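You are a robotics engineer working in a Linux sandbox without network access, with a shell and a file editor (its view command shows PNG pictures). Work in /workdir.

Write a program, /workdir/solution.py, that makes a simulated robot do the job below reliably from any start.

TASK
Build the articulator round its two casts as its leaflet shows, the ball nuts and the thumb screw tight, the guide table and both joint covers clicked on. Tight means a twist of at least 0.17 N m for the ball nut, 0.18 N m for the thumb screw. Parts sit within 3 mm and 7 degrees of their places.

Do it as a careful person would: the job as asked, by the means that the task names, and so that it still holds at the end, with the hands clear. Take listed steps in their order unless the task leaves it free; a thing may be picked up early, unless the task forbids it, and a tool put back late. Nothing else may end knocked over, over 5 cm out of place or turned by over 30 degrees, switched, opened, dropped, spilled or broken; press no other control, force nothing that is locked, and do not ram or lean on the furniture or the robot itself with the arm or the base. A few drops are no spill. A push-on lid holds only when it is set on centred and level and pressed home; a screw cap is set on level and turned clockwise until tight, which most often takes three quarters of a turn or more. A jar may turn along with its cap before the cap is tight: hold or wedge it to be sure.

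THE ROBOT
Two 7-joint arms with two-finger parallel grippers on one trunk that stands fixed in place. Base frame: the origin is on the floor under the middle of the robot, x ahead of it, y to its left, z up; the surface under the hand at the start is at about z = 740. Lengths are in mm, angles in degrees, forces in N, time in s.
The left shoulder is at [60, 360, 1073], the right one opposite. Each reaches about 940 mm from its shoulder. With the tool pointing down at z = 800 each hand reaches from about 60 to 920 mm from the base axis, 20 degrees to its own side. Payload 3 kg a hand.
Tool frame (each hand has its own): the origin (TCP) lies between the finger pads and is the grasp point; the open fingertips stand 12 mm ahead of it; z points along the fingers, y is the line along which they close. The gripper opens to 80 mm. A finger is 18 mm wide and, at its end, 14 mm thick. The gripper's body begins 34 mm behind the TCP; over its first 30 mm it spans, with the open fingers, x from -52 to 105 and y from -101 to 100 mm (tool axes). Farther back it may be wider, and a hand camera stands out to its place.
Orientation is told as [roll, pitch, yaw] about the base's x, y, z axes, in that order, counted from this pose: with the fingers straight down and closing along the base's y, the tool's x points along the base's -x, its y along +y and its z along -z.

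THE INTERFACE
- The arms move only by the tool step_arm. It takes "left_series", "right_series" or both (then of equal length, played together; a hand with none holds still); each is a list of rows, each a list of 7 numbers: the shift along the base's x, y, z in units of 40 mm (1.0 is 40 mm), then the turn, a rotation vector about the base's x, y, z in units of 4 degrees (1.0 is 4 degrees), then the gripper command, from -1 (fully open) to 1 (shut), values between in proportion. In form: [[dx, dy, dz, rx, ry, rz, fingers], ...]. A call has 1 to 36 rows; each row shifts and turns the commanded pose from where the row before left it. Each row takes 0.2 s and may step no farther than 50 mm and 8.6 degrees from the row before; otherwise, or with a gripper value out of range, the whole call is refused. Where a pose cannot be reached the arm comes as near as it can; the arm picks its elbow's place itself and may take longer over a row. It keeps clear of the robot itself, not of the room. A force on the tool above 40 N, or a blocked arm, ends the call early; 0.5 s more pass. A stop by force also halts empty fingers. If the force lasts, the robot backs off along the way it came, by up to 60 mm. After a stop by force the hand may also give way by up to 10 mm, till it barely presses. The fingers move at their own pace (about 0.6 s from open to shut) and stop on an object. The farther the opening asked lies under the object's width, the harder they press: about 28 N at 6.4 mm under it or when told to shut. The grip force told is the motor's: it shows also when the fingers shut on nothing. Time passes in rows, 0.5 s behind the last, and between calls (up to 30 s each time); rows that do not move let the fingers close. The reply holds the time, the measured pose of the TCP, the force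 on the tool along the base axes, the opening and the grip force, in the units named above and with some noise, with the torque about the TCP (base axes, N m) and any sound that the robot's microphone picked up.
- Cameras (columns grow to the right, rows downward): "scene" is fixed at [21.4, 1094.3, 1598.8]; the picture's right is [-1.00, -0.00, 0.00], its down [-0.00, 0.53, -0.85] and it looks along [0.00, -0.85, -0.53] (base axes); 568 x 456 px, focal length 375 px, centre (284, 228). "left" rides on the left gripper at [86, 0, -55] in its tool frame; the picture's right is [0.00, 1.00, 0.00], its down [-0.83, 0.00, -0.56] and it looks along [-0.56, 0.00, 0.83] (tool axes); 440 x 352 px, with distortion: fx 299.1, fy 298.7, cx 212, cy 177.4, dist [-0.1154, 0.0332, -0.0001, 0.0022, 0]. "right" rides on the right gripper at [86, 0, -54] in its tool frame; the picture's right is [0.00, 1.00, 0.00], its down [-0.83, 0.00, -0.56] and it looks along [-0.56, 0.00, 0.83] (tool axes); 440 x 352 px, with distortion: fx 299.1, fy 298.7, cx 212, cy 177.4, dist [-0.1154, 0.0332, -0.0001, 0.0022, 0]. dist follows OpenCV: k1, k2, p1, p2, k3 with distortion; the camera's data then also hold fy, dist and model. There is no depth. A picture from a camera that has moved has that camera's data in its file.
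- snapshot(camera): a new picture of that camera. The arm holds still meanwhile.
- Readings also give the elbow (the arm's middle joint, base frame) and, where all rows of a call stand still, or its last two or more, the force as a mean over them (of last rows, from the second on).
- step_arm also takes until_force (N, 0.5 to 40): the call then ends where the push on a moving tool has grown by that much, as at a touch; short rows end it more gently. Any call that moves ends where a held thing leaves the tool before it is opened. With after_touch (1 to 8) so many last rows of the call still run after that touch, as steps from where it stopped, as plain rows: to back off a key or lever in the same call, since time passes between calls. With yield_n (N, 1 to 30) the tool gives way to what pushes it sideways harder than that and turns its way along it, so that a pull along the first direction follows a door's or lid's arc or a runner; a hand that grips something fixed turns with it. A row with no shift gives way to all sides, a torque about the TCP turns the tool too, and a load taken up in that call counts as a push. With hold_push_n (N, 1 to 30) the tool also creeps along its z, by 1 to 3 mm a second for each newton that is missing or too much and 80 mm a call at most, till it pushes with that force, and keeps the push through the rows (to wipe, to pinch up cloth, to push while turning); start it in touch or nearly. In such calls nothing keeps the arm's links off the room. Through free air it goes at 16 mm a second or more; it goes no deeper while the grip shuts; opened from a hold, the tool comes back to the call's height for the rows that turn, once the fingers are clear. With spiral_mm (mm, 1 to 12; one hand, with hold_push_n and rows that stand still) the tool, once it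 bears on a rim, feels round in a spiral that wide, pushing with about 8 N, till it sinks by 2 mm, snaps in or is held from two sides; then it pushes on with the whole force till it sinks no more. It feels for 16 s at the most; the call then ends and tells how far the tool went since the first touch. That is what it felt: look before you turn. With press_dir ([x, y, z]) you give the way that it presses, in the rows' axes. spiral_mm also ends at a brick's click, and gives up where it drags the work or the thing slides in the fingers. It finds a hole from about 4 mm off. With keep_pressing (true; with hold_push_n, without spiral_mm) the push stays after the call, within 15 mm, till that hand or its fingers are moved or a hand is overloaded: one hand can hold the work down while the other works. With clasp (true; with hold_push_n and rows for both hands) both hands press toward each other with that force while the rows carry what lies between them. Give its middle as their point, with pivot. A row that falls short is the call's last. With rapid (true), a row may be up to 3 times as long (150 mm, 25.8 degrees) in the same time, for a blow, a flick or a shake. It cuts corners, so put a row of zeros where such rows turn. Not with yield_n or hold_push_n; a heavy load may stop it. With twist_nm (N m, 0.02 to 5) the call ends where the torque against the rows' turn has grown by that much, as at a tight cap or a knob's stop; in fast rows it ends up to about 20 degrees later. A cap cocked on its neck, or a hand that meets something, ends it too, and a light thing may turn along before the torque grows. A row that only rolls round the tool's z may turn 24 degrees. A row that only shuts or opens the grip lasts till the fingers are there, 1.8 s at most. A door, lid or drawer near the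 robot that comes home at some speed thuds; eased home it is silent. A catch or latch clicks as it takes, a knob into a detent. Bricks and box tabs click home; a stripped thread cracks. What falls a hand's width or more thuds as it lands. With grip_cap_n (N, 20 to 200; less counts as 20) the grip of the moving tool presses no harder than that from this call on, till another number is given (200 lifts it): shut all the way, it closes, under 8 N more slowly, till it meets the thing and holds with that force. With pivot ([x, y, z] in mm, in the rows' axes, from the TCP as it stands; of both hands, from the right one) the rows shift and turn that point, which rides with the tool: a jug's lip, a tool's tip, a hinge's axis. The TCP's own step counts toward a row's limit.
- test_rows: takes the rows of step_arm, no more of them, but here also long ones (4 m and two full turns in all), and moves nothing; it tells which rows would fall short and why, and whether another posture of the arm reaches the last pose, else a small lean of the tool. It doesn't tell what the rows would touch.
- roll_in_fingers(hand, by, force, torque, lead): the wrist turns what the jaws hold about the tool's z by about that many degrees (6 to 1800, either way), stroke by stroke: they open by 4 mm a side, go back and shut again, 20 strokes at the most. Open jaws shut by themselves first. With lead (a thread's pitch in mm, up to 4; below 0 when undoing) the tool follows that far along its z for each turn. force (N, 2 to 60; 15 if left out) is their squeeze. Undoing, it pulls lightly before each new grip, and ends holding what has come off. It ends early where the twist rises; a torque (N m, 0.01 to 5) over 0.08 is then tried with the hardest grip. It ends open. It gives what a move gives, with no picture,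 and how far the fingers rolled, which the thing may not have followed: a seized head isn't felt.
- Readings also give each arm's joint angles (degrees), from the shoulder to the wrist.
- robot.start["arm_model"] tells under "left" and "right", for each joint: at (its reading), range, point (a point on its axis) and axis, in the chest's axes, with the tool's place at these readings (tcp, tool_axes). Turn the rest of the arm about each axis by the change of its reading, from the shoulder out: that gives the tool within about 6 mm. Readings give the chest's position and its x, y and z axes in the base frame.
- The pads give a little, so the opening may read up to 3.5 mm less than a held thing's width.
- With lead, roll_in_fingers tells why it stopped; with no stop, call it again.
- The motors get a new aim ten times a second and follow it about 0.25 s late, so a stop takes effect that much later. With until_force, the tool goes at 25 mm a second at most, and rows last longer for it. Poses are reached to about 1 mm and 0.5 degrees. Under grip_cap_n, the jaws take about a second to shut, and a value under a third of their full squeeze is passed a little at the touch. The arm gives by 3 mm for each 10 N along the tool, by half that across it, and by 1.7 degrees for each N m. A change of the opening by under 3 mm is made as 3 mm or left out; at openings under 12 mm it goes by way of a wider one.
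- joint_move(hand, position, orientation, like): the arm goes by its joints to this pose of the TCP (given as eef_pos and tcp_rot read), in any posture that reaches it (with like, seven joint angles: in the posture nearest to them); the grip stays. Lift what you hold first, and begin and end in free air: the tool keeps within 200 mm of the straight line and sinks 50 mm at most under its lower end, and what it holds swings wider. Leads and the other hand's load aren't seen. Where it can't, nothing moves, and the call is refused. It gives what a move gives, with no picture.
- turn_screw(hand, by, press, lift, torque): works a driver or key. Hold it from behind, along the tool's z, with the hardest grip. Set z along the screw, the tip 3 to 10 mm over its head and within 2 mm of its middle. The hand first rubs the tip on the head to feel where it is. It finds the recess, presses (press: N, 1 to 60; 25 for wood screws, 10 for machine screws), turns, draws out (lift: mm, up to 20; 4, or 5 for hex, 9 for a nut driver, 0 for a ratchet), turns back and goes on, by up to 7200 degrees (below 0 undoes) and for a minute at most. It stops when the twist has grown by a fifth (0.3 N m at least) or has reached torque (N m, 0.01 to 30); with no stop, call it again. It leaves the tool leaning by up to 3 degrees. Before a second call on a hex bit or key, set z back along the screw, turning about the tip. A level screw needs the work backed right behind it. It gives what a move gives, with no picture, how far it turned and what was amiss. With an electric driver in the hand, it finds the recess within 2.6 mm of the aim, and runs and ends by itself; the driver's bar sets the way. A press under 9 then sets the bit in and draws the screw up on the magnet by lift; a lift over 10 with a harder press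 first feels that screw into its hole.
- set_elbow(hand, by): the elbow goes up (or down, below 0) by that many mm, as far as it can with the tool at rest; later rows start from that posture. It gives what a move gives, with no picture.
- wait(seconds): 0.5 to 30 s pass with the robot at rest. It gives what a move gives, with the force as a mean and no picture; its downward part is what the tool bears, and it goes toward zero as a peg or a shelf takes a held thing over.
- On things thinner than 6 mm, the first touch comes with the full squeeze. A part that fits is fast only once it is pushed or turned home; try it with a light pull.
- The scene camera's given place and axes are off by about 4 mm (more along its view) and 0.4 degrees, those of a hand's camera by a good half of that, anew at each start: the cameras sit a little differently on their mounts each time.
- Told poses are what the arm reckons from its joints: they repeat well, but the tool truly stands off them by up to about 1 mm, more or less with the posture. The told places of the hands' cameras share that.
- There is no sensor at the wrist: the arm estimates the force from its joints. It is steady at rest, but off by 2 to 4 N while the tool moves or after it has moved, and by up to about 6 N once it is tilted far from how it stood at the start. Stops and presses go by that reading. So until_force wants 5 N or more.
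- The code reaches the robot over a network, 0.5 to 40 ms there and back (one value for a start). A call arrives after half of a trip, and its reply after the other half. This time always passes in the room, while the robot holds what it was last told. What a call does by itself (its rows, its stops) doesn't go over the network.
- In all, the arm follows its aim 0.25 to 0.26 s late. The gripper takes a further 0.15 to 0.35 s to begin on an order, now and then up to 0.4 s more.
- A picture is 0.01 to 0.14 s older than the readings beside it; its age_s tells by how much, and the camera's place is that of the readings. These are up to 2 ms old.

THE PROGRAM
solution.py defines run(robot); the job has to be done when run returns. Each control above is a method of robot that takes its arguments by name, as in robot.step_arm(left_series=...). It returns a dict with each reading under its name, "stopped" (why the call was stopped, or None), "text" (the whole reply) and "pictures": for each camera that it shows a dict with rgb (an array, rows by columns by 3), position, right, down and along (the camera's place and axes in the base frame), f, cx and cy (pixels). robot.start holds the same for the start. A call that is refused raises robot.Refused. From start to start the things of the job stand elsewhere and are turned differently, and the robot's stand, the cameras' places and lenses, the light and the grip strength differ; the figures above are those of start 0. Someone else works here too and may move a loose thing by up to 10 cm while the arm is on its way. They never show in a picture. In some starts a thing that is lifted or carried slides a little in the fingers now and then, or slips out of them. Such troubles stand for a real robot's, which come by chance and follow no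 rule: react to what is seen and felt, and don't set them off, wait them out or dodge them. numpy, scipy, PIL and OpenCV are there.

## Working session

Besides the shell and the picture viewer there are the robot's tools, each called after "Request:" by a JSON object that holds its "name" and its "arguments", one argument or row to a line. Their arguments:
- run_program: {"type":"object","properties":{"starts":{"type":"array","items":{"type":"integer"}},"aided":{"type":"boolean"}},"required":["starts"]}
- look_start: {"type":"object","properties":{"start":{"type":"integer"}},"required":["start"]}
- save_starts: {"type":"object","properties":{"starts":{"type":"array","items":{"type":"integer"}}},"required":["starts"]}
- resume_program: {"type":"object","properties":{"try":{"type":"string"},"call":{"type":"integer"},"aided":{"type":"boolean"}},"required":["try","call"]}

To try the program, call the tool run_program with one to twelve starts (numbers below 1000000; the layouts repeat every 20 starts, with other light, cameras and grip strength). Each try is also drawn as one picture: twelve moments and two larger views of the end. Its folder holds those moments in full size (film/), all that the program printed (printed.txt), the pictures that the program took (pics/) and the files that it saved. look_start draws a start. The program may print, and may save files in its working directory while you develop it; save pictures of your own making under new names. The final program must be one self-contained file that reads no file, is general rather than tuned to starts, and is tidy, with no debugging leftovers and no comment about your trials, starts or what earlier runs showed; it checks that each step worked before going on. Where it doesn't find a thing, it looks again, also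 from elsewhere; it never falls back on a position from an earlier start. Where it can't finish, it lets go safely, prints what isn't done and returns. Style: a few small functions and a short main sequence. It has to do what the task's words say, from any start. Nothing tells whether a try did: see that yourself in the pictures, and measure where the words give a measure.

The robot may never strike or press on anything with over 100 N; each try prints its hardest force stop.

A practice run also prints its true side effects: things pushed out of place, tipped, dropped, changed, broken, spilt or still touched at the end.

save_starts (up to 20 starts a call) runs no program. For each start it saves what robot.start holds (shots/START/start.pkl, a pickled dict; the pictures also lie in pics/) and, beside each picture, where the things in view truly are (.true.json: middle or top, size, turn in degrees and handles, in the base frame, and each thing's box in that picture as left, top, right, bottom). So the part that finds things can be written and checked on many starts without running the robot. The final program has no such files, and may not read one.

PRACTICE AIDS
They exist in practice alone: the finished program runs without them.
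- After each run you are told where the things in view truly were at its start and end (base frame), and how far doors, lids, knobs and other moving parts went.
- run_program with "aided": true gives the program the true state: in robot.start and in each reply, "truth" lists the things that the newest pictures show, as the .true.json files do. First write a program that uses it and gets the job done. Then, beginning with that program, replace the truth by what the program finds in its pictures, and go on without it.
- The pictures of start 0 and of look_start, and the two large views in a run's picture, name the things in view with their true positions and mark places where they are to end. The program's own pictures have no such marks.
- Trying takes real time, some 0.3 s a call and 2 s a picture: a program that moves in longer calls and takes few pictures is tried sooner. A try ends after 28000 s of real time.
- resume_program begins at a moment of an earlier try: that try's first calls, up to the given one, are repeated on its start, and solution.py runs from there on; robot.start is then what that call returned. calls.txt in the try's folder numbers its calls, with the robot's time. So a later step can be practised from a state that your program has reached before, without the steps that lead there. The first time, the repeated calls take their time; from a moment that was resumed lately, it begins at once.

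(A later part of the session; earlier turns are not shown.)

Request:
{"name": "run_program", "arguments": {
  "starts": [300,301,302,303,304,305,306,307,308,309,310,311],
  "aided": false
}}

```text
start 300: the program ran to its end; ended at 1274 s after 736 calls; force stops 0; side effects: none; picture: runs/046_start300/film.png
truly, at the start (base frame, mm): lower articulator frame middle [580.0, -136.0, 791.0], turned -94.0 degrees; articulator pillar middle [725.0, -296.0, 799.0], turned -88.0 degrees; articulator pillar middle [727.0, -345.0, 799.0], turned -88.0 degrees; articulator crossbar middle [670.0, 45.0, 745.0], turned -90.0 degrees; lower mounting plate middle [435.0, -67.0, 747.0], turned -177.0 degrees; mounted lower cast middle [638.0, -301.0, 757.0], turned -43.0 degrees; wax bite record middle [806.0, -395.0, 744.0], turned 76.0 degrees; mounted upper cast middle [580.0, -400.0, 759.0], turned -100.0 degrees; upper mounting plate middle [531.0, -266.0, 745.0], turned -64.0 degrees; upper articulator frame middle [552.0, 65.0, 745.0], turned -98.0 degrees; incisal pin middle [727.0, -394.0, 804.0], turned -88.0 degrees; ball nut middle [330.0, 67.0, 752.0], turned -117.0 degrees; ball nut middle [440.0, -232.0, 752.0], turned 10.0 degrees; incisal guide table middle [732.0, 74.0, 749.0], turned 179.0 degrees; thumb screw middle [638.0, -19.0, 750.0], turned -21.0 degrees; joint cover middle [365.0, -50.0, 747.0], turned 88.0 degrees
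truly, at the end (base frame, mm): lower articulator frame middle [586.0, -130.0, 791.0], turned -101.0 degrees; articulator pillar middle [663.0, -89.0, 790.0], turned -75.0 degrees; articulator pillar middle [641.0, -197.0, 790.0], turned -57.0 degrees; articulator crossbar middle [652.0, -143.0, 828.0], turned -101.0 degrees; lower mounting plate middle [593.0, -131.0, 764.0], turned 78.0 degrees; mounted lower cast middle [593.0, -132.0, 783.0], turned -101.0 degrees; wax bite record middle [592.0, -132.0, 801.0], turned -103.0 degrees; mounted upper cast middle [593.0, -132.0, 821.0], turned -104.0 degrees; upper mounting plate middle [593.0, -133.0, 840.0], turned -106.0 degrees; upper articulator frame middle [587.0, -131.0, 849.0], turned -101.0 degrees; incisal pin middle [523.0, -118.0, 827.0], turned -44.0 degrees; ball nut middle [641.0, -197.0, 845.0], turned 179.0 degrees; ball nut middle [663.0, -89.0, 845.0], turned 6.0 degrees; incisal guide table middle [523.0, -117.0, 758.0], turned 141.0 degrees; thumb screw middle [593.0, -133.0, 854.0], turned -68.0 degrees; joint cover middle [663.0, -90.0, 862.0], turned 84.0 degrees
The articulator is built.

start 301: the program ran to its end; ended at 1229 s after 701 calls; force stops 0; side effects: none; picture: runs/046_start301/film.png
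truly, at the start (base frame, mm): lower articulator frame middle [574.0, 21.0, 791.0], turned 88.0 degrees; articulator pillar middle [671.0, -160.0, 799.0], turned -91.0 degrees; articulator pillar middle [671.0, -210.0, 799.0], turned -91.0 degrees; articulator crossbar middle [681.0, 195.0, 745.0], turned -87.0 degrees; lower mounting plate middle [403.0, 4.0, 747.0], turned 25.0 degrees; mounted lower cast middle [521.0, -115.0, 757.0], turned 27.0 degrees; wax bite record middle [727.0, -78.0, 744.0], turned -77.0 degrees; mounted upper cast middle [503.0, -256.0, 759.0], turned 42.0 degrees; upper mounting plate middle [373.0, -199.0, 745.0], turned -167.0 degrees; upper articulator frame middle [556.0, 197.0, 745.0], turned -92.0 degrees; incisal pin middle [670.0, -259.0, 804.0], turned -91.0 degrees; ball nut middle [368.0, 146.0, 752.0], turned -20.0 degrees; ball nut middle [743.0, 10.0, 752.0], turned 173.0 degrees; incisal guide table middle [672.0, -93.0, 749.0], turned -89.0 degrees; thumb screw middle [830.0, -253.0, 758.0], turned 0.0 degrees; joint cover middle [627.0, 306.0, 747.0], turned -119.0 degrees
truly, at the end (base frame, mm): lower articulator frame middle [572.0, 20.0, 791.0], turned 88.0 degrees; articulator pillar middle [503.0, -33.0, 790.0], turned -87.0 degrees; articulator pillar middle [506.0, 77.0, 790.0], turned -43.0 degrees; articulator crossbar middle [505.0, 22.0, 828.0], turned -92.0 degrees; lower mounting plate middle [565.0, 20.0, 764.0], turned 87.0 degrees; mounted lower cast middle [566.0, 20.0, 783.0], turned 87.0 degrees; wax bite record middle [567.0, 19.0, 801.0], turned 87.0 degrees; mounted upper cast middle [566.0, 19.0, 821.0], turned 87.0 degrees; upper mounting plate middle [565.0, 19.0, 840.0], turned -95.0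 degrees; upper articulator frame middle [571.0, 19.0, 849.0], turned 88.0 degrees; incisal pin middle [637.0, 18.0, 827.0], turned -52.0 degrees; incisal guide table middle [637.0, 18.0, 758.0], turned -104.0 degrees; thumb screw middle [566.0, 19.0, 854.0], turned -33.0 degrees; joint cover middle [503.0, -33.0, 862.0], turned -167.0 degrees; joint cover middle [507.0, 77.0, 862.0], turned 1.0 degrees; flask clamp base middle [550.0, -605.0, 771.0], turned -90.0 degrees
Incisal pin: stopped in row 4 (right hand): the held thing left the tool; the commanded pose is now the measured one.
The articulator is built.

start 302: the program ran to its end; ended at 1390 s after 807 calls; force stops 0; side effects: none; picture: runs/046_start302/film.png
truly, at the start (base frame, mm): lower articulator frame middle [579.0, -75.0, 791.0], turned -91.0 degrees; articulator pillar middle [717.0, -224.0, 799.0], turned -105.0 degrees; articulator pillar middle [704.0, -272.0, 799.0], turned -105.0 degrees; articulator crossbar middle [641.0, 124.0, 745.0], turned -91.0 degrees; lower mounting plate middle [391.0, -161.0, 747.0], turned 122.0 degrees; mounted lower cast middle [320.0, -299.0, 757.0], turned 149.0 degrees; wax bite record middle [714.0, -139.0, 744.0], turned 76.0 degrees; mounted upper cast middle [587.0, -199.0, 759.0], turned -93.0 degrees; upper mounting plate middle [445.0, -267.0, 745.0], turned 30.0 degrees; upper articulator frame middle [531.0, 102.0, 745.0], turned -92.0 degrees; incisal pin middle [691.0, -319.0, 804.0], turned -105.0 degrees; ball nut middle [410.0, -44.0, 752.0], turned -25.0 degrees; ball nut middle [386.0, 88.0, 752.0], turned 131.0 degrees; incisal guide table middle [440.0, -107.0, 749.0], turned 36.0 degrees; thumb screw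 middle [419.0, 150.0, 758.0], turned -179.0 degrees; joint cover middle [703.0, 141.0, 747.0], turned 167.0 degrees
truly, at the end (base frame, mm): lower articulator frame middle [583.0, -75.0, 791.0], turned -97.0 degrees; articulator pillar middle [656.0, -28.0, 790.0], turned -80.0 degrees; articulator crossbar middle [649.0, -83.0, 828.0], turned -97.0 degrees; lower mounting plate middle [590.0, -76.0, 764.0], turned 82.0 degrees; mounted lower cast middle [590.0, -76.0, 783.0], turned -99.0 degrees; mounted upper cast middle [589.0, -77.0, 821.0], turned -98.0 degrees; upper mounting plate middle [590.0, -78.0, 840.0], turned 83.0 degrees; upper articulator frame middle [584.0, -76.0, 849.0], turned -96.0 degrees; ball nut middle [643.0, -138.0, 845.0], turned -24.0 degrees; thumb screw middle [590.0, -78.0, 854.0], turned -102.0 degrees; joint cover middle [656.0, -29.0, 862.0], turned 126.0 degrees; joint cover middle [644.0, -138.0, 862.0], turned -145.0 degrees; lower flask half middle [495.0, -553.0, 755.0], turned -90.0 degrees; flask clamp base middle [550.0, -705.0, 771.0], turned -90.0 degrees; bridge mould middle [495.0, -450.0, 753.0], turned -90.0 degrees; lower flask half middle [582.0, -553.0, 755.0], turned -90.0 degrees
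Wax bite: stopped in row 6 (right hand): the held thing left the tool; the commanded pose is now the measured one.
Ball nut: it does not come to rest in its place.
Incisal pin: stopped in row 4 (right hand): the held thing left the tool; the commanded pose is now the measured one.
The articulator is built.

start 303: the program ran to its end; ended at 1646 s after 817 calls; force stops 0; side effects: none; picture: runs/046_start303/film.png
truly, at the start (base frame, mm): lower articulator frame middle [573.0, -76.0, 791.0], turned -86.0 degrees; articulator pillar middle [731.0, -237.0, 799.0], turned -90.0 degrees; articulator pillar middle [731.0, -287.0, 799.0], turned -90.0 degrees; articulator crossbar middle [659.0, 88.0, 745.0], turned -94.0 degrees; lower mounting plate middle [616.0, -311.0, 747.0], turned 50.0 degrees; mounted lower cast middle [612.0, -205.0, 757.0], turned 103.0 degrees; wax bite record middle [709.0, -159.0, 744.0], turned -84.0 degrees; mounted upper cast middle [346.0, -159.0, 759.0], turned 44.0 degrees; upper mounting plate middle [463.0, -254.0, 745.0], turned 74.0 degrees; upper articulator frame middle [542.0, 158.0, 745.0], turned 176.0 degrees; incisal pin middle [730.0, -336.0, 804.0], turned -90.0 degrees; ball nut middle [751.0, 176.0, 752.0], turned -134.0 degrees; ball nut middle [384.0, 132.0, 752.0], turned 151.0 degrees; incisal guide table middle [731.0, -184.0, 755.0], turned 140.0 degrees; thumb screw middle [403.0, 90.0, 758.0], turned 138.0 degrees; joint cover middle [724.0, -82.0, 747.0], turned -116.0 degrees
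truly, at the end (base frame, mm): lower articulator frame middle [575.0, -74.0, 791.0], turned -91.0 degrees; articulator pillar middle [643.0, -20.0, 790.0], turned -72.0 degrees; articulator crossbar middle [642.0, -75.0, 828.0], turned -91.0 degrees; lower mounting plate middle [582.0, -74.0, 764.0], turned 88.0 degrees; mounted upper cast middle [582.0, -75.0, 821.0], turned -91.0 degrees; upper mounting plate middle [582.0, -75.0, 840.0], turned 88.0 degrees; upper articulator frame middle [576.0, -74.0, 849.0], turned -92.0 degrees; ball nut middle [643.0, -20.0, 845.0], turned 120.0 degrees; incisal guide table middle [510.0, -73.0, 758.0], turned 55.0 degrees; joint cover middle [644.0, -21.0, 862.0], turned 60.0 degrees; lower flask half middle [495.0, -503.0, 755.0], turned -90.0 degrees; flask clamp base middle [550.0, -655.0, 771.0], turned -90.0 degrees; lower flask half middle [582.0, -503.0, 755.0], turned -90.0 degrees; bridge mould middle [495.0, -400.0, 753.0], turned -90.0 degrees; pressure plate middle [642.0, -655.0, 750.0], turned -90.0 degrees; incisor section middle [652.0, 514.0, 763.0], turned -90.0 degrees
Upper cast: the upper cast is not where it lay.
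Red plate: stopped in row 5 (left hand): the held thing left the tool; the commanded pose is now the measured one.
Ball nut: the lower frame is not where it stood.
Joint cover: it has not clicked.
The articulator is built.

start 304: the program ran to its end; ended at 1298 s after 757 calls; force stops 0; side effects: none; picture: runs/046_start304/film.png
truly, at the start (base frame, mm): lower articulator frame middle [581.0, -52.0, 791.0], turned -94.0 degrees; articulator pillar middle [680.0, -227.0, 799.0], turned -94.0 degrees; articulator pillar middle [677.0, -277.0, 799.0], turned -94.0 degrees; articulator crossbar middle [661.0, 125.0, 745.0], turned -87.0 degrees; lower mounting plate middle [727.0, -106.0, 747.0], turned -133.0 degrees; mounted lower cast middle [585.0, -194.0, 757.0], turned -74.0 degrees; wax bite record middle [430.0, 10.0, 744.0], turned 138.0 degrees; mounted upper cast middle [571.0, -293.0, 759.0], turned -97.0 degrees; upper mounting plate middle [481.0, -297.0, 745.0], turned -141.0 degrees; upper articulator frame middle [541.0, 161.0, 745.0], turned -90.0 degrees; incisal pin middle [673.0, -325.0, 804.0], turned -94.0 degrees; ball nut middle [281.0, 144.0, 752.0], turned 43.0 degrees; ball nut middle [437.0, -89.0, 752.0], turned -42.0 degrees; incisal guide table middle [692.0, 188.0, 749.0], turned -126.0 degrees; thumb screw middle [768.0, 130.0, 758.0], turned -33.0 degrees; joint cover middle [403.0, 123.0, 747.0], turned 119.0 degrees
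truly, at the end (base frame, mm): lower articulator frame middle [582.0, -50.0, 791.0], turned -95.0 degrees; articulator pillar middle [654.0, -1.0, 790.0], turned -75.0 degrees; articulator pillar middle [644.0, -110.0, 790.0], turned -158.0 degrees; articulator crossbar middle [649.0, -55.0, 828.0], turned -95.0 degrees; lower mounting plate middle [590.0, -50.0, 764.0], turned -95.0 degrees; mounted lower cast middle [589.0, -50.0, 783.0], turned -93.0 degrees; wax bite record middle [588.0, -49.0, 801.0], turned -95.0 degrees; mounted upper cast middle [590.0, -49.0, 821.0], turned -93.0 degrees; upper mounting plate middle [591.0, -50.0, 840.0], turned -92.0 degrees; upper articulator frame middle [584.0, -50.0, 849.0], turned -95.0 degrees; incisal pin middle [518.0, -45.0, 827.0], turned -61.0 degrees; ball nut middle [645.0, -111.0, 845.0], turned -54.0 degrees; incisal guide table middle [518.0, -45.0, 758.0], turned -126.0 degrees; thumb screw middle [591.0, -50.0, 854.0], turned -30.0 degrees; joint cover middle [654.0, -1.0, 862.0], turned 84.0 degrees; joint cover middle [645.0, -110.0, 862.0], turned 98.0 degrees
Upper cast: it does not come to rest in its place.
Setting the upper cast down: it does not come to rest in its place.
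Pillar: stopped in row 4 (right hand): the held thing left the tool; the commanded pose is now the measured one.
The articulator is built.

start 305: the program ran to its end; ended at 1186 s after 704 calls; force stops 0; side effects: none; picture: runs/046_start305/film.png
truly, at the start (base frame, mm): lower articulator frame middle [687.0, -75.0, 791.0], turned -89.0 degrees; articulator pillar middle [815.0, -268.0, 799.0], turned -97.0 degrees; articulator pillar middle [810.0, -318.0, 799.0], turned -97.0 degrees; articulator crossbar middle [770.0, 95.0, 745.0], turned -90.0 degrees; lower mounting plate middle [543.0, -188.0, 747.0], turned -47.0 degrees; mounted lower cast middle [706.0, -210.0, 757.0], turned 149.0 degrees; wax bite record middle [830.0, -175.0, 744.0], turned -168.0 degrees; mounted upper cast middle [695.0, -339.0, 759.0], turned -85.0 degrees; upper mounting plate middle [520.0, -304.0, 745.0], turned 105.0 degrees; upper articulator frame middle [652.0, 127.0, 745.0], turned -96.0 degrees; incisal pin middle [804.0, -366.0, 804.0], turned -97.0 degrees; ball nut middle [393.0, 18.0, 752.0], turned -53.0 degrees; ball nut middle [479.0, 26.0, 752.0], turned 101.0 degrees; incisal guide table middle [831.0, -103.0, 749.0], turned -139.0 degrees; thumb screw middle [833.0, 220.0, 758.0], turned 93.0 degrees; joint cover middle [560.0, 16.0, 747.0], turned -4.0 degrees
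truly, at the end (base frame, mm): lower articulator frame middle [684.0, -70.0, 791.0], turned -96.0 degrees; articulator pillar middle [745.0, -131.0, 790.0], turned 153.0 degrees; articulator crossbar middle [750.0, -77.0, 828.0], turned -95.0 degrees; mounted lower cast middle [690.0, -71.0, 783.0], turned -97.0 degrees; wax bite record middle [689.0, -71.0, 801.0], turned -97.0 degrees; mounted upper cast middle [690.0, -72.0, 821.0], turned -97.0 degrees; upper articulator frame middle [684.0, -70.0, 849.0], turned -96.0 degrees; incisal pin middle [619.0, -64.0, 827.0], turned -66.0 degrees; ball nut middle [745.0, -131.0, 845.0], turned -99.0 degrees; incisal guide table middle [619.0, -63.0, 758.0], turned -86.0 degrees; thumb screw middle [690.0, -72.0, 854.0], turned 172.0 degrees; joint cover middle [756.0, -22.0, 862.0], turned 68.0 degrees; joint cover middle [745.0, -132.0, 862.0], turned -24.0 degrees; lower flask half middle [595.0, -553.0, 755.0], turned -90.0 degrees; flask clamp base middle [650.0, -705.0, 771.0], turned -90.0 degrees; bridge mould middle [595.0, -450.0, 753.0], turned -90.0 degrees
Pillar: stopped in row 5 (right hand): the held thing left the tool; the commanded pose is now the measured one.
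The articulator is built.

start 306: the program ran to its end; ended at 1045 s after 646 calls; force stops 0; side effects: none; picture: runs/046_start306/film.png
truly, at the start (base frame, mm): lower articulator frame middle [573.0, -103.0, 791.0], turned -92.0 degrees; articulator pillar middle [721.0, -284.0, 799.0], turned -80.0 degrees; articulator pillar middle [730.0, -334.0, 799.0], turned -80.0 degrees; articulator crossbar middle [659.0, 149.0, 745.0], turned -93.0 degrees; lower mounting plate middle [446.0, -314.0, 747.0], turned 145.0 degrees; mounted lower cast middle [634.0, -233.0, 757.0], turned -93.0 degrees; wax bite record middle [724.0, -184.0, 744.0], turned -80.0 degrees; mounted upper cast middle [584.0, -327.0, 759.0], turned -78.0 degrees; upper mounting plate middle [373.0, -162.0, 745.0], turned -83.0 degrees; upper articulator frame middle [537.0, 80.0, 745.0], turned 86.0 degrees; incisal pin middle [738.0, -381.0, 804.0], turned -80.0 degrees; incisal guide table middle [645.0, 22.0, 749.0], turned -105.0 degrees; thumb screw middle [722.0, -116.0, 758.0], turned -81.0 degrees; joint cover middle [724.0, 152.0, 747.0], turned -159.0 degrees; bridge mould middle [495.0, -450.0, 753.0], turned -90.0 degrees; numbered cast base middle [690.0, 290.0, 757.0], turned -90.0 degrees
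truly, at the end (base frame, mm): lower articulator frame middle [580.0, -87.0, 791.0], turned -105.0 degrees; mounted lower cast middle [587.0, -90.0, 783.0], turned -106.0 degrees; mounted upper cast middle [587.0, -90.0, 821.0], turned -106.0 degrees; upper mounting plate middle [587.0, -91.0, 840.0], turned -107.0 degrees; upper articulator frame middle [581.0, -88.0, 849.0], turned -105.0 degrees; ball nut middle [631.0, -158.0, 845.0], turned 180.0 degrees; thumb screw middle [587.0, -91.0, 854.0], turned -158.0 degrees; joint cover middle [631.0, -159.0, 862.0], turned 132.0 degrees; lower flask half middle [495.0, -553.0, 755.0], turned -90.0 degrees; flask clamp base middle [550.0, -705.0, 771.0], turned -90.0 degrees; bridge mould middle [495.0, -450.0, 753.0], turned -90.0 degrees; lower flask half middle [582.0, -553.0, 755.0], turned -90.0 degrees; bridge mould middle [582.0, -450.0, 753.0], turned -90.0 degrees; pressure plate middle [642.0, -705.0, 750.0], turned -90.0 degrees; lower flask half middle [669.0, -553.0, 755.0], turned -90.0 degrees
The articulator is built.

start 307: the program ran to its end; ended at 1113 s after 695 calls; force stops 0; side effects: none; picture: runs/046_start307/film.png
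truly, at the start (base frame, mm): lower articulator frame middle [581.0, -40.0, 791.0], turned -88.0 degrees; articulator pillar middle [719.0, -206.0, 799.0], turned -91.0 degrees; articulator pillar middle [718.0, -256.0, 799.0], turned -91.0 degrees; articulator crossbar middle [671.0, 166.0, 745.0], turned -88.0 degrees; lower mounting plate middle [361.0, -41.0, 747.0], turned 118.0 degrees; mounted lower cast middle [501.0, -204.0, 757.0], turned 32.0 degrees; wax bite record middle [713.0, -131.0, 744.0], turned -84.0 degrees; mounted upper cast middle [408.0, -351.0, 759.0], turned -58.0 degrees; upper mounting plate middle [619.0, -213.0, 745.0], turned -137.0 degrees; upper articulator frame middle [551.0, 143.0, 745.0], turned -92.0 degrees; incisal pin middle [717.0, -304.0, 804.0], turned -91.0 degrees; ball nut middle [348.0, 178.0, 752.0], turned 3.0 degrees; ball nut middle [349.0, 87.0, 752.0], turned 176.0 degrees; incisal guide table middle [726.0, -103.0, 755.0], turned -41.0 degrees; thumb screw middle [583.0, 191.0, 758.0], turned 96.0 degrees; joint cover middle [479.0, 230.0, 747.0], turned -83.0 degrees
truly, at the end (base frame, mm): lower articulator frame middle [580.0, -42.0, 791.0], turned -88.0 degrees; articulator pillar middle [645.0, 15.0, 790.0], turned -65.0 degrees; articulator pillar middle [649.0, -94.0, 790.0], turned -40.0 degrees; articulator crossbar middle [647.0, -40.0, 828.0], turned -88.0 degrees; lower mounting plate middle [588.0, -41.0, 764.0], turned 92.0 degrees; mounted lower cast middle [587.0, -42.0, 783.0], turned -88.0 degrees; wax bite record middle [586.0, -42.0, 801.0], turned -89.0 degrees; mounted upper cast middle [587.0, -42.0, 821.0], turned -88.0 degrees; upper mounting plate middle [588.0, -43.0,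 840.0], turned -89.0 degrees; upper articulator frame middle [582.0, -42.0, 849.0], turned -88.0 degrees; incisal pin middle [516.0, -44.0, 827.0], turned -51.0 degrees; ball nut middle [649.0, -94.0, 845.0], turned 117.0 degrees; incisal guide table middle [516.0, -44.0, 758.0], turned -18.0 degrees; thumb screw middle [588.0, -43.0, 854.0], turned -37.0 degrees; joint cover middle [646.0, 15.0, 862.0], turned -93.0 degrees; joint cover middle [650.0, -95.0, 862.0], turned -95.0 degrees
The articulator is built.

start 308: the program ran to its end; ended at 1097 s after 671 calls; force stops 0; side effects: none; picture: runs/046_start308/film.png
truly, at the start (base frame, mm): lower articulator frame middle [578.0, 10.0, 791.0], turned -90.0 degrees; articulator pillar middle [725.0, -170.0, 799.0], turned -90.0 degrees; articulator pillar middle [725.0, -220.0, 799.0], turned -90.0 degrees; articulator crossbar middle [672.0, 225.0, 745.0], turned -91.0 degrees; lower mounting plate middle [393.0, -47.0, 747.0], turned -34.0 degrees; mounted lower cast middle [558.0, -120.0, 757.0], turned 99.0 degrees; wax bite record middle [714.0, -23.0, 744.0], turned -119.0 degrees; mounted upper cast middle [567.0, -260.0, 759.0], turned 17.0 degrees; upper mounting plate middle [447.0, -231.0, 745.0], turned -49.0 degrees; upper articulator frame middle [540.0, 238.0, 745.0], turned -76.0 degrees; incisal pin middle [725.0, -269.0, 804.0], turned -90.0 degrees; ball nut middle [703.0, -108.0, 752.0], turned -79.0 degrees; incisal guide table middle [631.0, 270.0, 749.0], turned -120.0 degrees; thumb screw middle [475.0, 281.0, 758.0], turned -10.0 degrees; joint cover middle [603.0, 115.0, 747.0], turned 109.0 degrees; numbered cast base middle [690.0, 390.0, 757.0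], turned -90.0 degrees
truly, at the end (base frame, mm): lower articulator frame middle [579.0, 13.0, 791.0], turned -91.0 degrees; articulator pillar middle [646.0, 67.0, 790.0], turned -60.0 degrees; articulator pillar middle [645.0, -44.0, 790.0], turned -45.0 degrees; articulator crossbar middle [646.0, 12.0, 828.0], turned -91.0 degrees; lower mounting plate middle [586.0, 12.0, 764.0], turned -91.0 degrees; mounted lower cast middle [586.0, 12.0, 783.0], turned -90.0 degrees; wax bite record middle [585.0, 12.0, 801.0], turned -91.0 degrees; mounted upper cast middle [585.0, 12.0, 821.0], turned -90.0 degrees; upper mounting plate middle [586.0, 12.0, 840.0], turned -90.0 degrees; upper articulator frame middle [580.0, 12.0, 849.0], turned -91.0 degrees; incisal pin middle [514.0, 14.0, 827.0], turned -53.0 degrees; ball nut middle [647.0, 67.0, 845.0], turned 28.0 degrees; ball nut middle [646.0, -43.0, 845.0], turned -151.0 degrees; incisal guide table middle [514.0, 13.0, 758.0], turned -120.0 degrees; thumb screw middle [586.0, 12.0, 854.0], turned 18.0 degrees; joint cover middle [645.0, -43.0, 862.0], turned 120.0 degrees
The articulator is built.

start 309: the program ran to its end; ended at 1407 s after 736 calls; force stops 0; side effects: none; picture: runs/046_start309/film.png
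truly, at the start (base frame, mm): lower articulator frame middle [577.0, -204.0, 791.0], turned -82.0 degrees; articulator pillar middle [725.0, -386.0, 799.0], turned -89.0 degrees; articulator pillar middle [726.0, -436.0, 799.0], turned -89.0 degrees; articulator crossbar middle [672.0, 3.0, 745.0], turned -92.0 degrees; lower mounting plate middle [315.0, -389.0, 747.0], turned 170.0 degrees; mounted lower cast middle [614.0, -334.0, 757.0], turned -9.0 degrees; wax bite record middle [419.0, -256.0, 744.0], turned 133.0 degrees; mounted upper cast middle [623.0, -453.0, 759.0], turned -54.0 degrees; upper mounting plate middle [517.0, -385.0, 745.0], turned 1.0 degrees; upper articulator frame middle [489.0, 99.0, 745.0], turned 161.0 degrees; incisal pin middle [727.0, -485.0, 804.0], turned -89.0 degrees; ball nut middle [441.0, -108.0, 752.0], turned 7.0 degrees; ball nut middle [371.0, -140.0, 752.0], turned -165.0 degrees; incisal guide table middle [555.0, -57.0, 749.0], turned 145.0 degrees; thumb screw middle [610.0, -119.0, 758.0], turned -87.0 degrees; joint cover middle [722.0, 86.0, 747.0], turned 97.0 degrees
truly, at the end (base frame, mm): lower articulator frame middle [580.0, -202.0, 791.0], turned -86.0 degrees; articulator pillar middle [643.0, -142.0, 790.0], turned -66.0 degrees; articulator pillar middle [651.0, -252.0, 790.0], turned -144.0 degrees; articulator crossbar middle [647.0, -197.0, 828.0], turned -86.0 degrees; lower mounting plate middle [588.0, -201.0, 764.0], turned -86.0 degrees; mounted lower cast middle [587.0, -202.0, 783.0], turned -86.0 degrees; wax bite record middle [587.0, -202.0, 801.0], turned -85.0 degrees; mounted upper cast middle [587.0, -202.0, 821.0], turned -86.0 degrees; upper mounting plate middle [588.0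, -202.0, 840.0], turned 93.0 degrees; upper articulator frame middle [581.0, -202.0, 849.0], turned -86.0 degrees; incisal pin middle [515.0, -206.0, 827.0], turned -61.0 degrees; ball nut middle [651.0, -252.0, 845.0], turned -45.0 degrees; ball nut middle [643.0, -142.0, 845.0], turned 177.0 degrees; incisal guide table middle [515.0, -206.0, 758.0], turned 67.0 degrees; thumb screw middle [588.0, -202.0, 854.0], turned -178.0 degrees; joint cover middle [651.0, -252.0, 862.0], turned 122.0 degrees
Joint cover: it has not clicked.
The articulator is built.

start 310: the program ran to its end; ended at 1330 s after 705 calls; force stops 0; side effects: none; picture: runs/046_start310/film.png
truly, at the start (base frame, mm): lower articulator frame middle [601.0, -70.0, 791.0], turned -87.0 degrees; articulator pillar middle [714.0, -250.0, 799.0], turned -88.0 degrees; articulator pillar middle [716.0, -300.0, 799.0], turned -88.0 degrees; articulator crossbar middle [667.0, 96.0, 745.0], turned -85.0 degrees; lower mounting plate middle [397.0, -222.0, 747.0], turned -28.0 degrees; mounted lower cast middle [638.0, -260.0, 757.0], turned -77.0 degrees; wax bite record middle [463.0, -79.0, 744.0], turned -2.0 degrees; mounted upper cast middle [525.0, -363.0, 759.0], turned -32.0 degrees; upper mounting plate middle [386.0, -323.0, 745.0], turned 108.0 degrees; upper articulator frame middle [548.0, 97.0, 745.0], turned -91.0 degrees; incisal pin middle [717.0, -349.0, 804.0], turned -88.0 degrees; ball nut middle [371.0, 64.0, 752.0], turned 138.0 degrees; ball nut middle [429.0, 4.0, 752.0], turned 87.0 degrees; incisal guide table middle [452.0, -138.0, 749.0], turned 111.0 degrees; thumb screw middle [542.0, 69.0, 764.0], turned 0.0 degrees; joint cover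 middle [756.0, 111.0, 747.0], turned 19.0 degrees
truly, at the end (base frame, mm): lower articulator frame middle [600.0, -70.0, 791.0], turned -89.0 degrees; articulator pillar middle [666.0, -13.0, 790.0], turned -66.0 degrees; articulator pillar middle [668.0, -123.0, 790.0], turned -35.0 degrees; articulator crossbar middle [667.0, -68.0, 828.0], turned -89.0 degrees; mounted lower cast middle [607.0, -70.0, 783.0], turned -87.0 degrees; wax bite record middle [606.0, -71.0, 801.0], turned -88.0 degrees; mounted upper cast middle [606.0, -71.0, 821.0], turned -87.0 degrees; upper mounting plate middle [607.0, -71.0, 840.0], turned 93.0 degrees; upper articulator frame middle [601.0, -71.0, 849.0], turned -89.0 degrees; incisal pin middle [536.0, -72.0, 827.0], turned -131.0 degrees; ball nut middle [669.0, -123.0, 845.0], turned 42.0 degrees; incisal guide table middle [535.0, -72.0, 758.0], turned 81.0 degrees; thumb screw middle [607.0, -71.0, 854.0], turned -131.0 degrees; joint cover middle [669.0, -124.0, 862.0], turned 13.0 degrees; joint cover middle [666.0, -14.0, 862.0], turned -48.0 degrees; lower flask half middle [495.0, -553.0, 755.0], turned -90.0 degrees
The articulator is built.

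start 311: the program ran to its end; ended at 1380 s after 764 calls; force stops 0; side effects: none; picture: runs/046_start311/film.png
truly, at the start (base frame, mm): lower articulator frame middle [576.0, -93.0, 791.0], turned -83.0 degrees; articulator pillar middle [731.0, -269.0, 799.0], turned -99.0 degrees; articulator pillar middle [723.0, -319.0, 799.0], turned -99.0 degrees; articulator crossbar middle [674.0, 104.0, 745.0], turned -90.0 degrees; lower mounting plate middle [589.0, -235.0, 747.0], turned -68.0 degrees; mounted lower cast middle [364.0, -79.0, 757.0], turned -88.0 degrees; wax bite record middle [729.0, -182.0, 744.0], turned -89.0 degrees; mounted upper cast middle [556.0, -340.0, 759.0], turned 81.0 degrees; upper mounting plate middle [440.0, -277.0, 745.0], turned -144.0 degrees; upper articulator frame middle [555.0, 105.0, 745.0], turned -86.0 degrees; incisal pin middle [715.0, -367.0, 804.0], turned -99.0 degrees; ball nut middle [425.0, 27.0, 752.0], turned 88.0 degrees; ball nut middle [392.0, 112.0, 752.0], turned 154.0 degrees; incisal guide table middle [535.0, 143.0, 749.0], turned 99.0 degrees; thumb screw middle [732.0, -137.0, 758.0], turned -71.0 degrees; joint cover middle [747.0, 179.0, 747.0], turned 146.0 degrees
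truly, at the end (base frame, mm): lower articulator frame middle [578.0, -90.0, 791.0], turned -83.0 degrees; mounted lower cast middle [586.0, -89.0, 783.0], turned -84.0 degrees; wax bite record middle [586.0, -89.0, 801.0], turned -86.0 degrees; mounted upper cast middle [586.0, -89.0, 821.0], turned -86.0 degrees; upper mounting plate middle [587.0, -89.0, 840.0], turned -86.0 degrees; upper articulator frame middle [580.0, -90.0, 849.0], turned -83.0 degrees; ball nut middle [652.0, -137.0, 845.0], turned 86.0 degrees; incisal guide table middle [514.0, -98.0, 758.0], turned 80.0 degrees; thumb screw middle [587.0, -89.0, 854.0], turned 66.0 degrees; joint cover middle [652.0, -137.0, 862.0], turned 50.0 degrees; joint cover middle [639.0, -28.0, 862.0], turned -110.0 degrees; lower flask half middle [495.0, -553.0, 755.0], turned -90.0 degrees; flask clamp base middle [550.0, -705.0, 771.0], turned -90.0 degrees; bridge mould middle [495.0, -450.0, 753.0], turned -90.0 degrees; lower flask half middle [582.0, -553.0, 755.0], turned -90.0 degrees; bridge mould middle [582.0, -450.0, 753.0], turned -90.0 degrees
Guide table: the guide table is not where it lay.
Crossbar: it does not come to rest in its place.
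The articulator is built.
```

```bash
cd /workdir; ls runs/046_start300 runs/046_start300/film; ls runs/046_start300/pics | tail -4; cat dev/last.py
```

```text
runs/046_start300:
calls.txt
film
film.png
pics
printed.txt
solution.py

runs/046_start300/film:
00_0s.png
01_45s.png
02_109s.png
03_160s.png
04_226s.png
05_298s.png
06_422s.png
07_528s.png
08_731s.png
09_1017s.png
10_1130s.png
11_1274s.png
784_right.json
784_right.png
786_right.json
786_right.png
import sys,glob,cv2,numpy as np
ims=[]
for r in sorted(glob.glob(f'/workdir/runs/{sys.argv[1]}_*')):
    p=sorted(glob.glob(r+'/pics/*.png'),key=lambda f:int(f.split('/')[-1].split('_')[0]))[-1]
    im=cv2.imread(p)[20:300,40:400].copy(); cv2.putText(im,r.split('start')[-1],(5,20),0,0.7,(0,255,255),2); ims.append(im)
while len(ims)%4: ims.append(ims[0]*0)
cv2.imwrite('/workdir/v/a.png',np.vstack([np.hstack(ims[i:i+4]) for i in range(0,len(ims),4)]))
```

View /workdir/runs/046_start303/film.png

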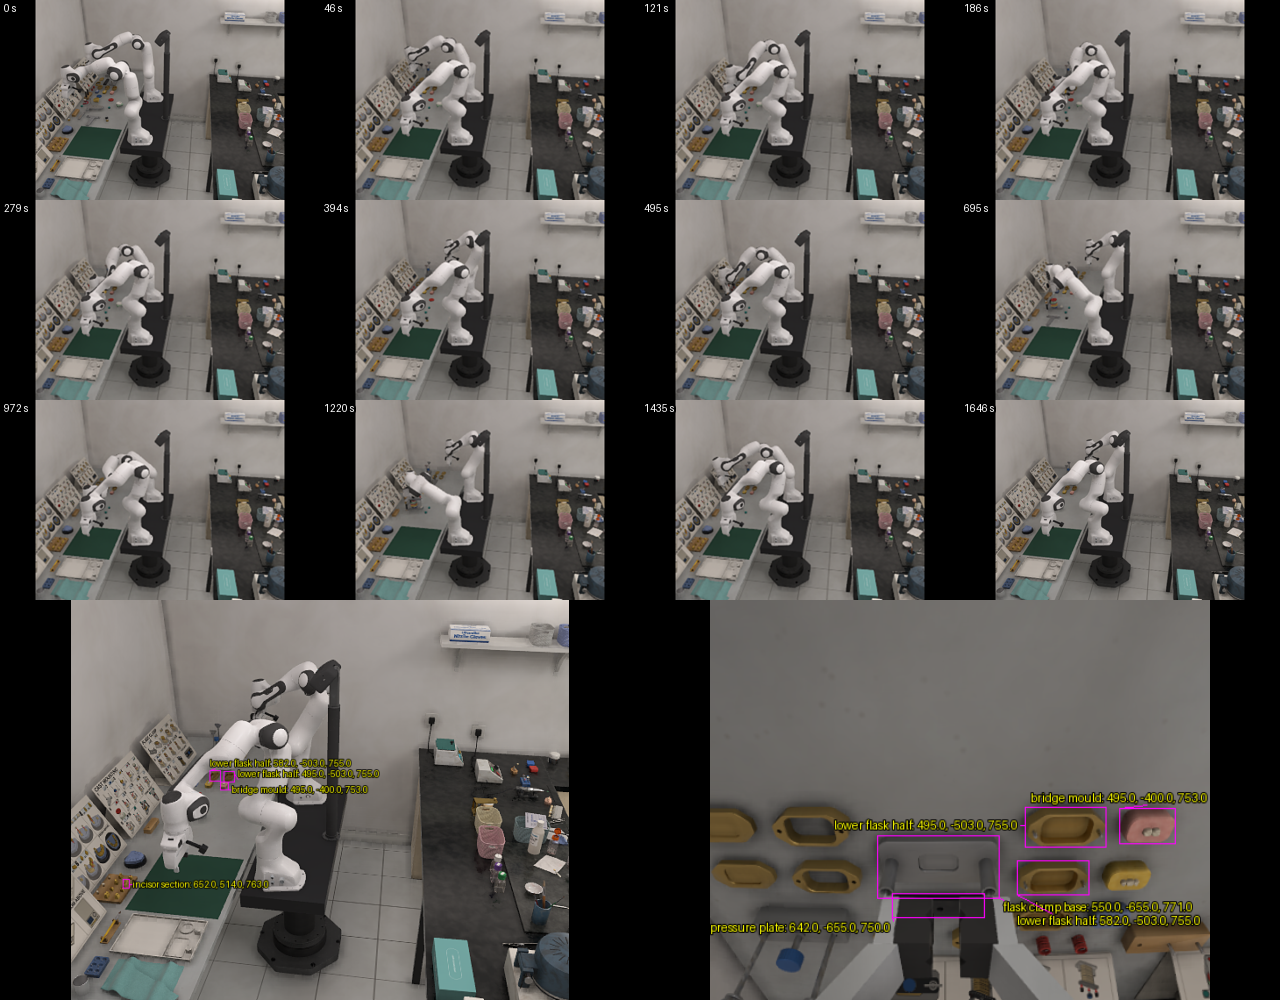

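```bash
cd /workdir && python3 dev/last.py 046 && sed -n 1,6p runs/046_start303/calls.txt | cut -c1-200; grep -c . runs/046_start303/calls.txt; grep -n -i -E "snap |pop|thud|crack" runs/046_start303/calls.txt | head
```

```text
1 4.2 s step_arm
2 7.1 s step_arm
3 7.1 s snapshot
4 8.8 s step_arm
5 8.8 s snapshot
6 10.5 s step_arm
817
```

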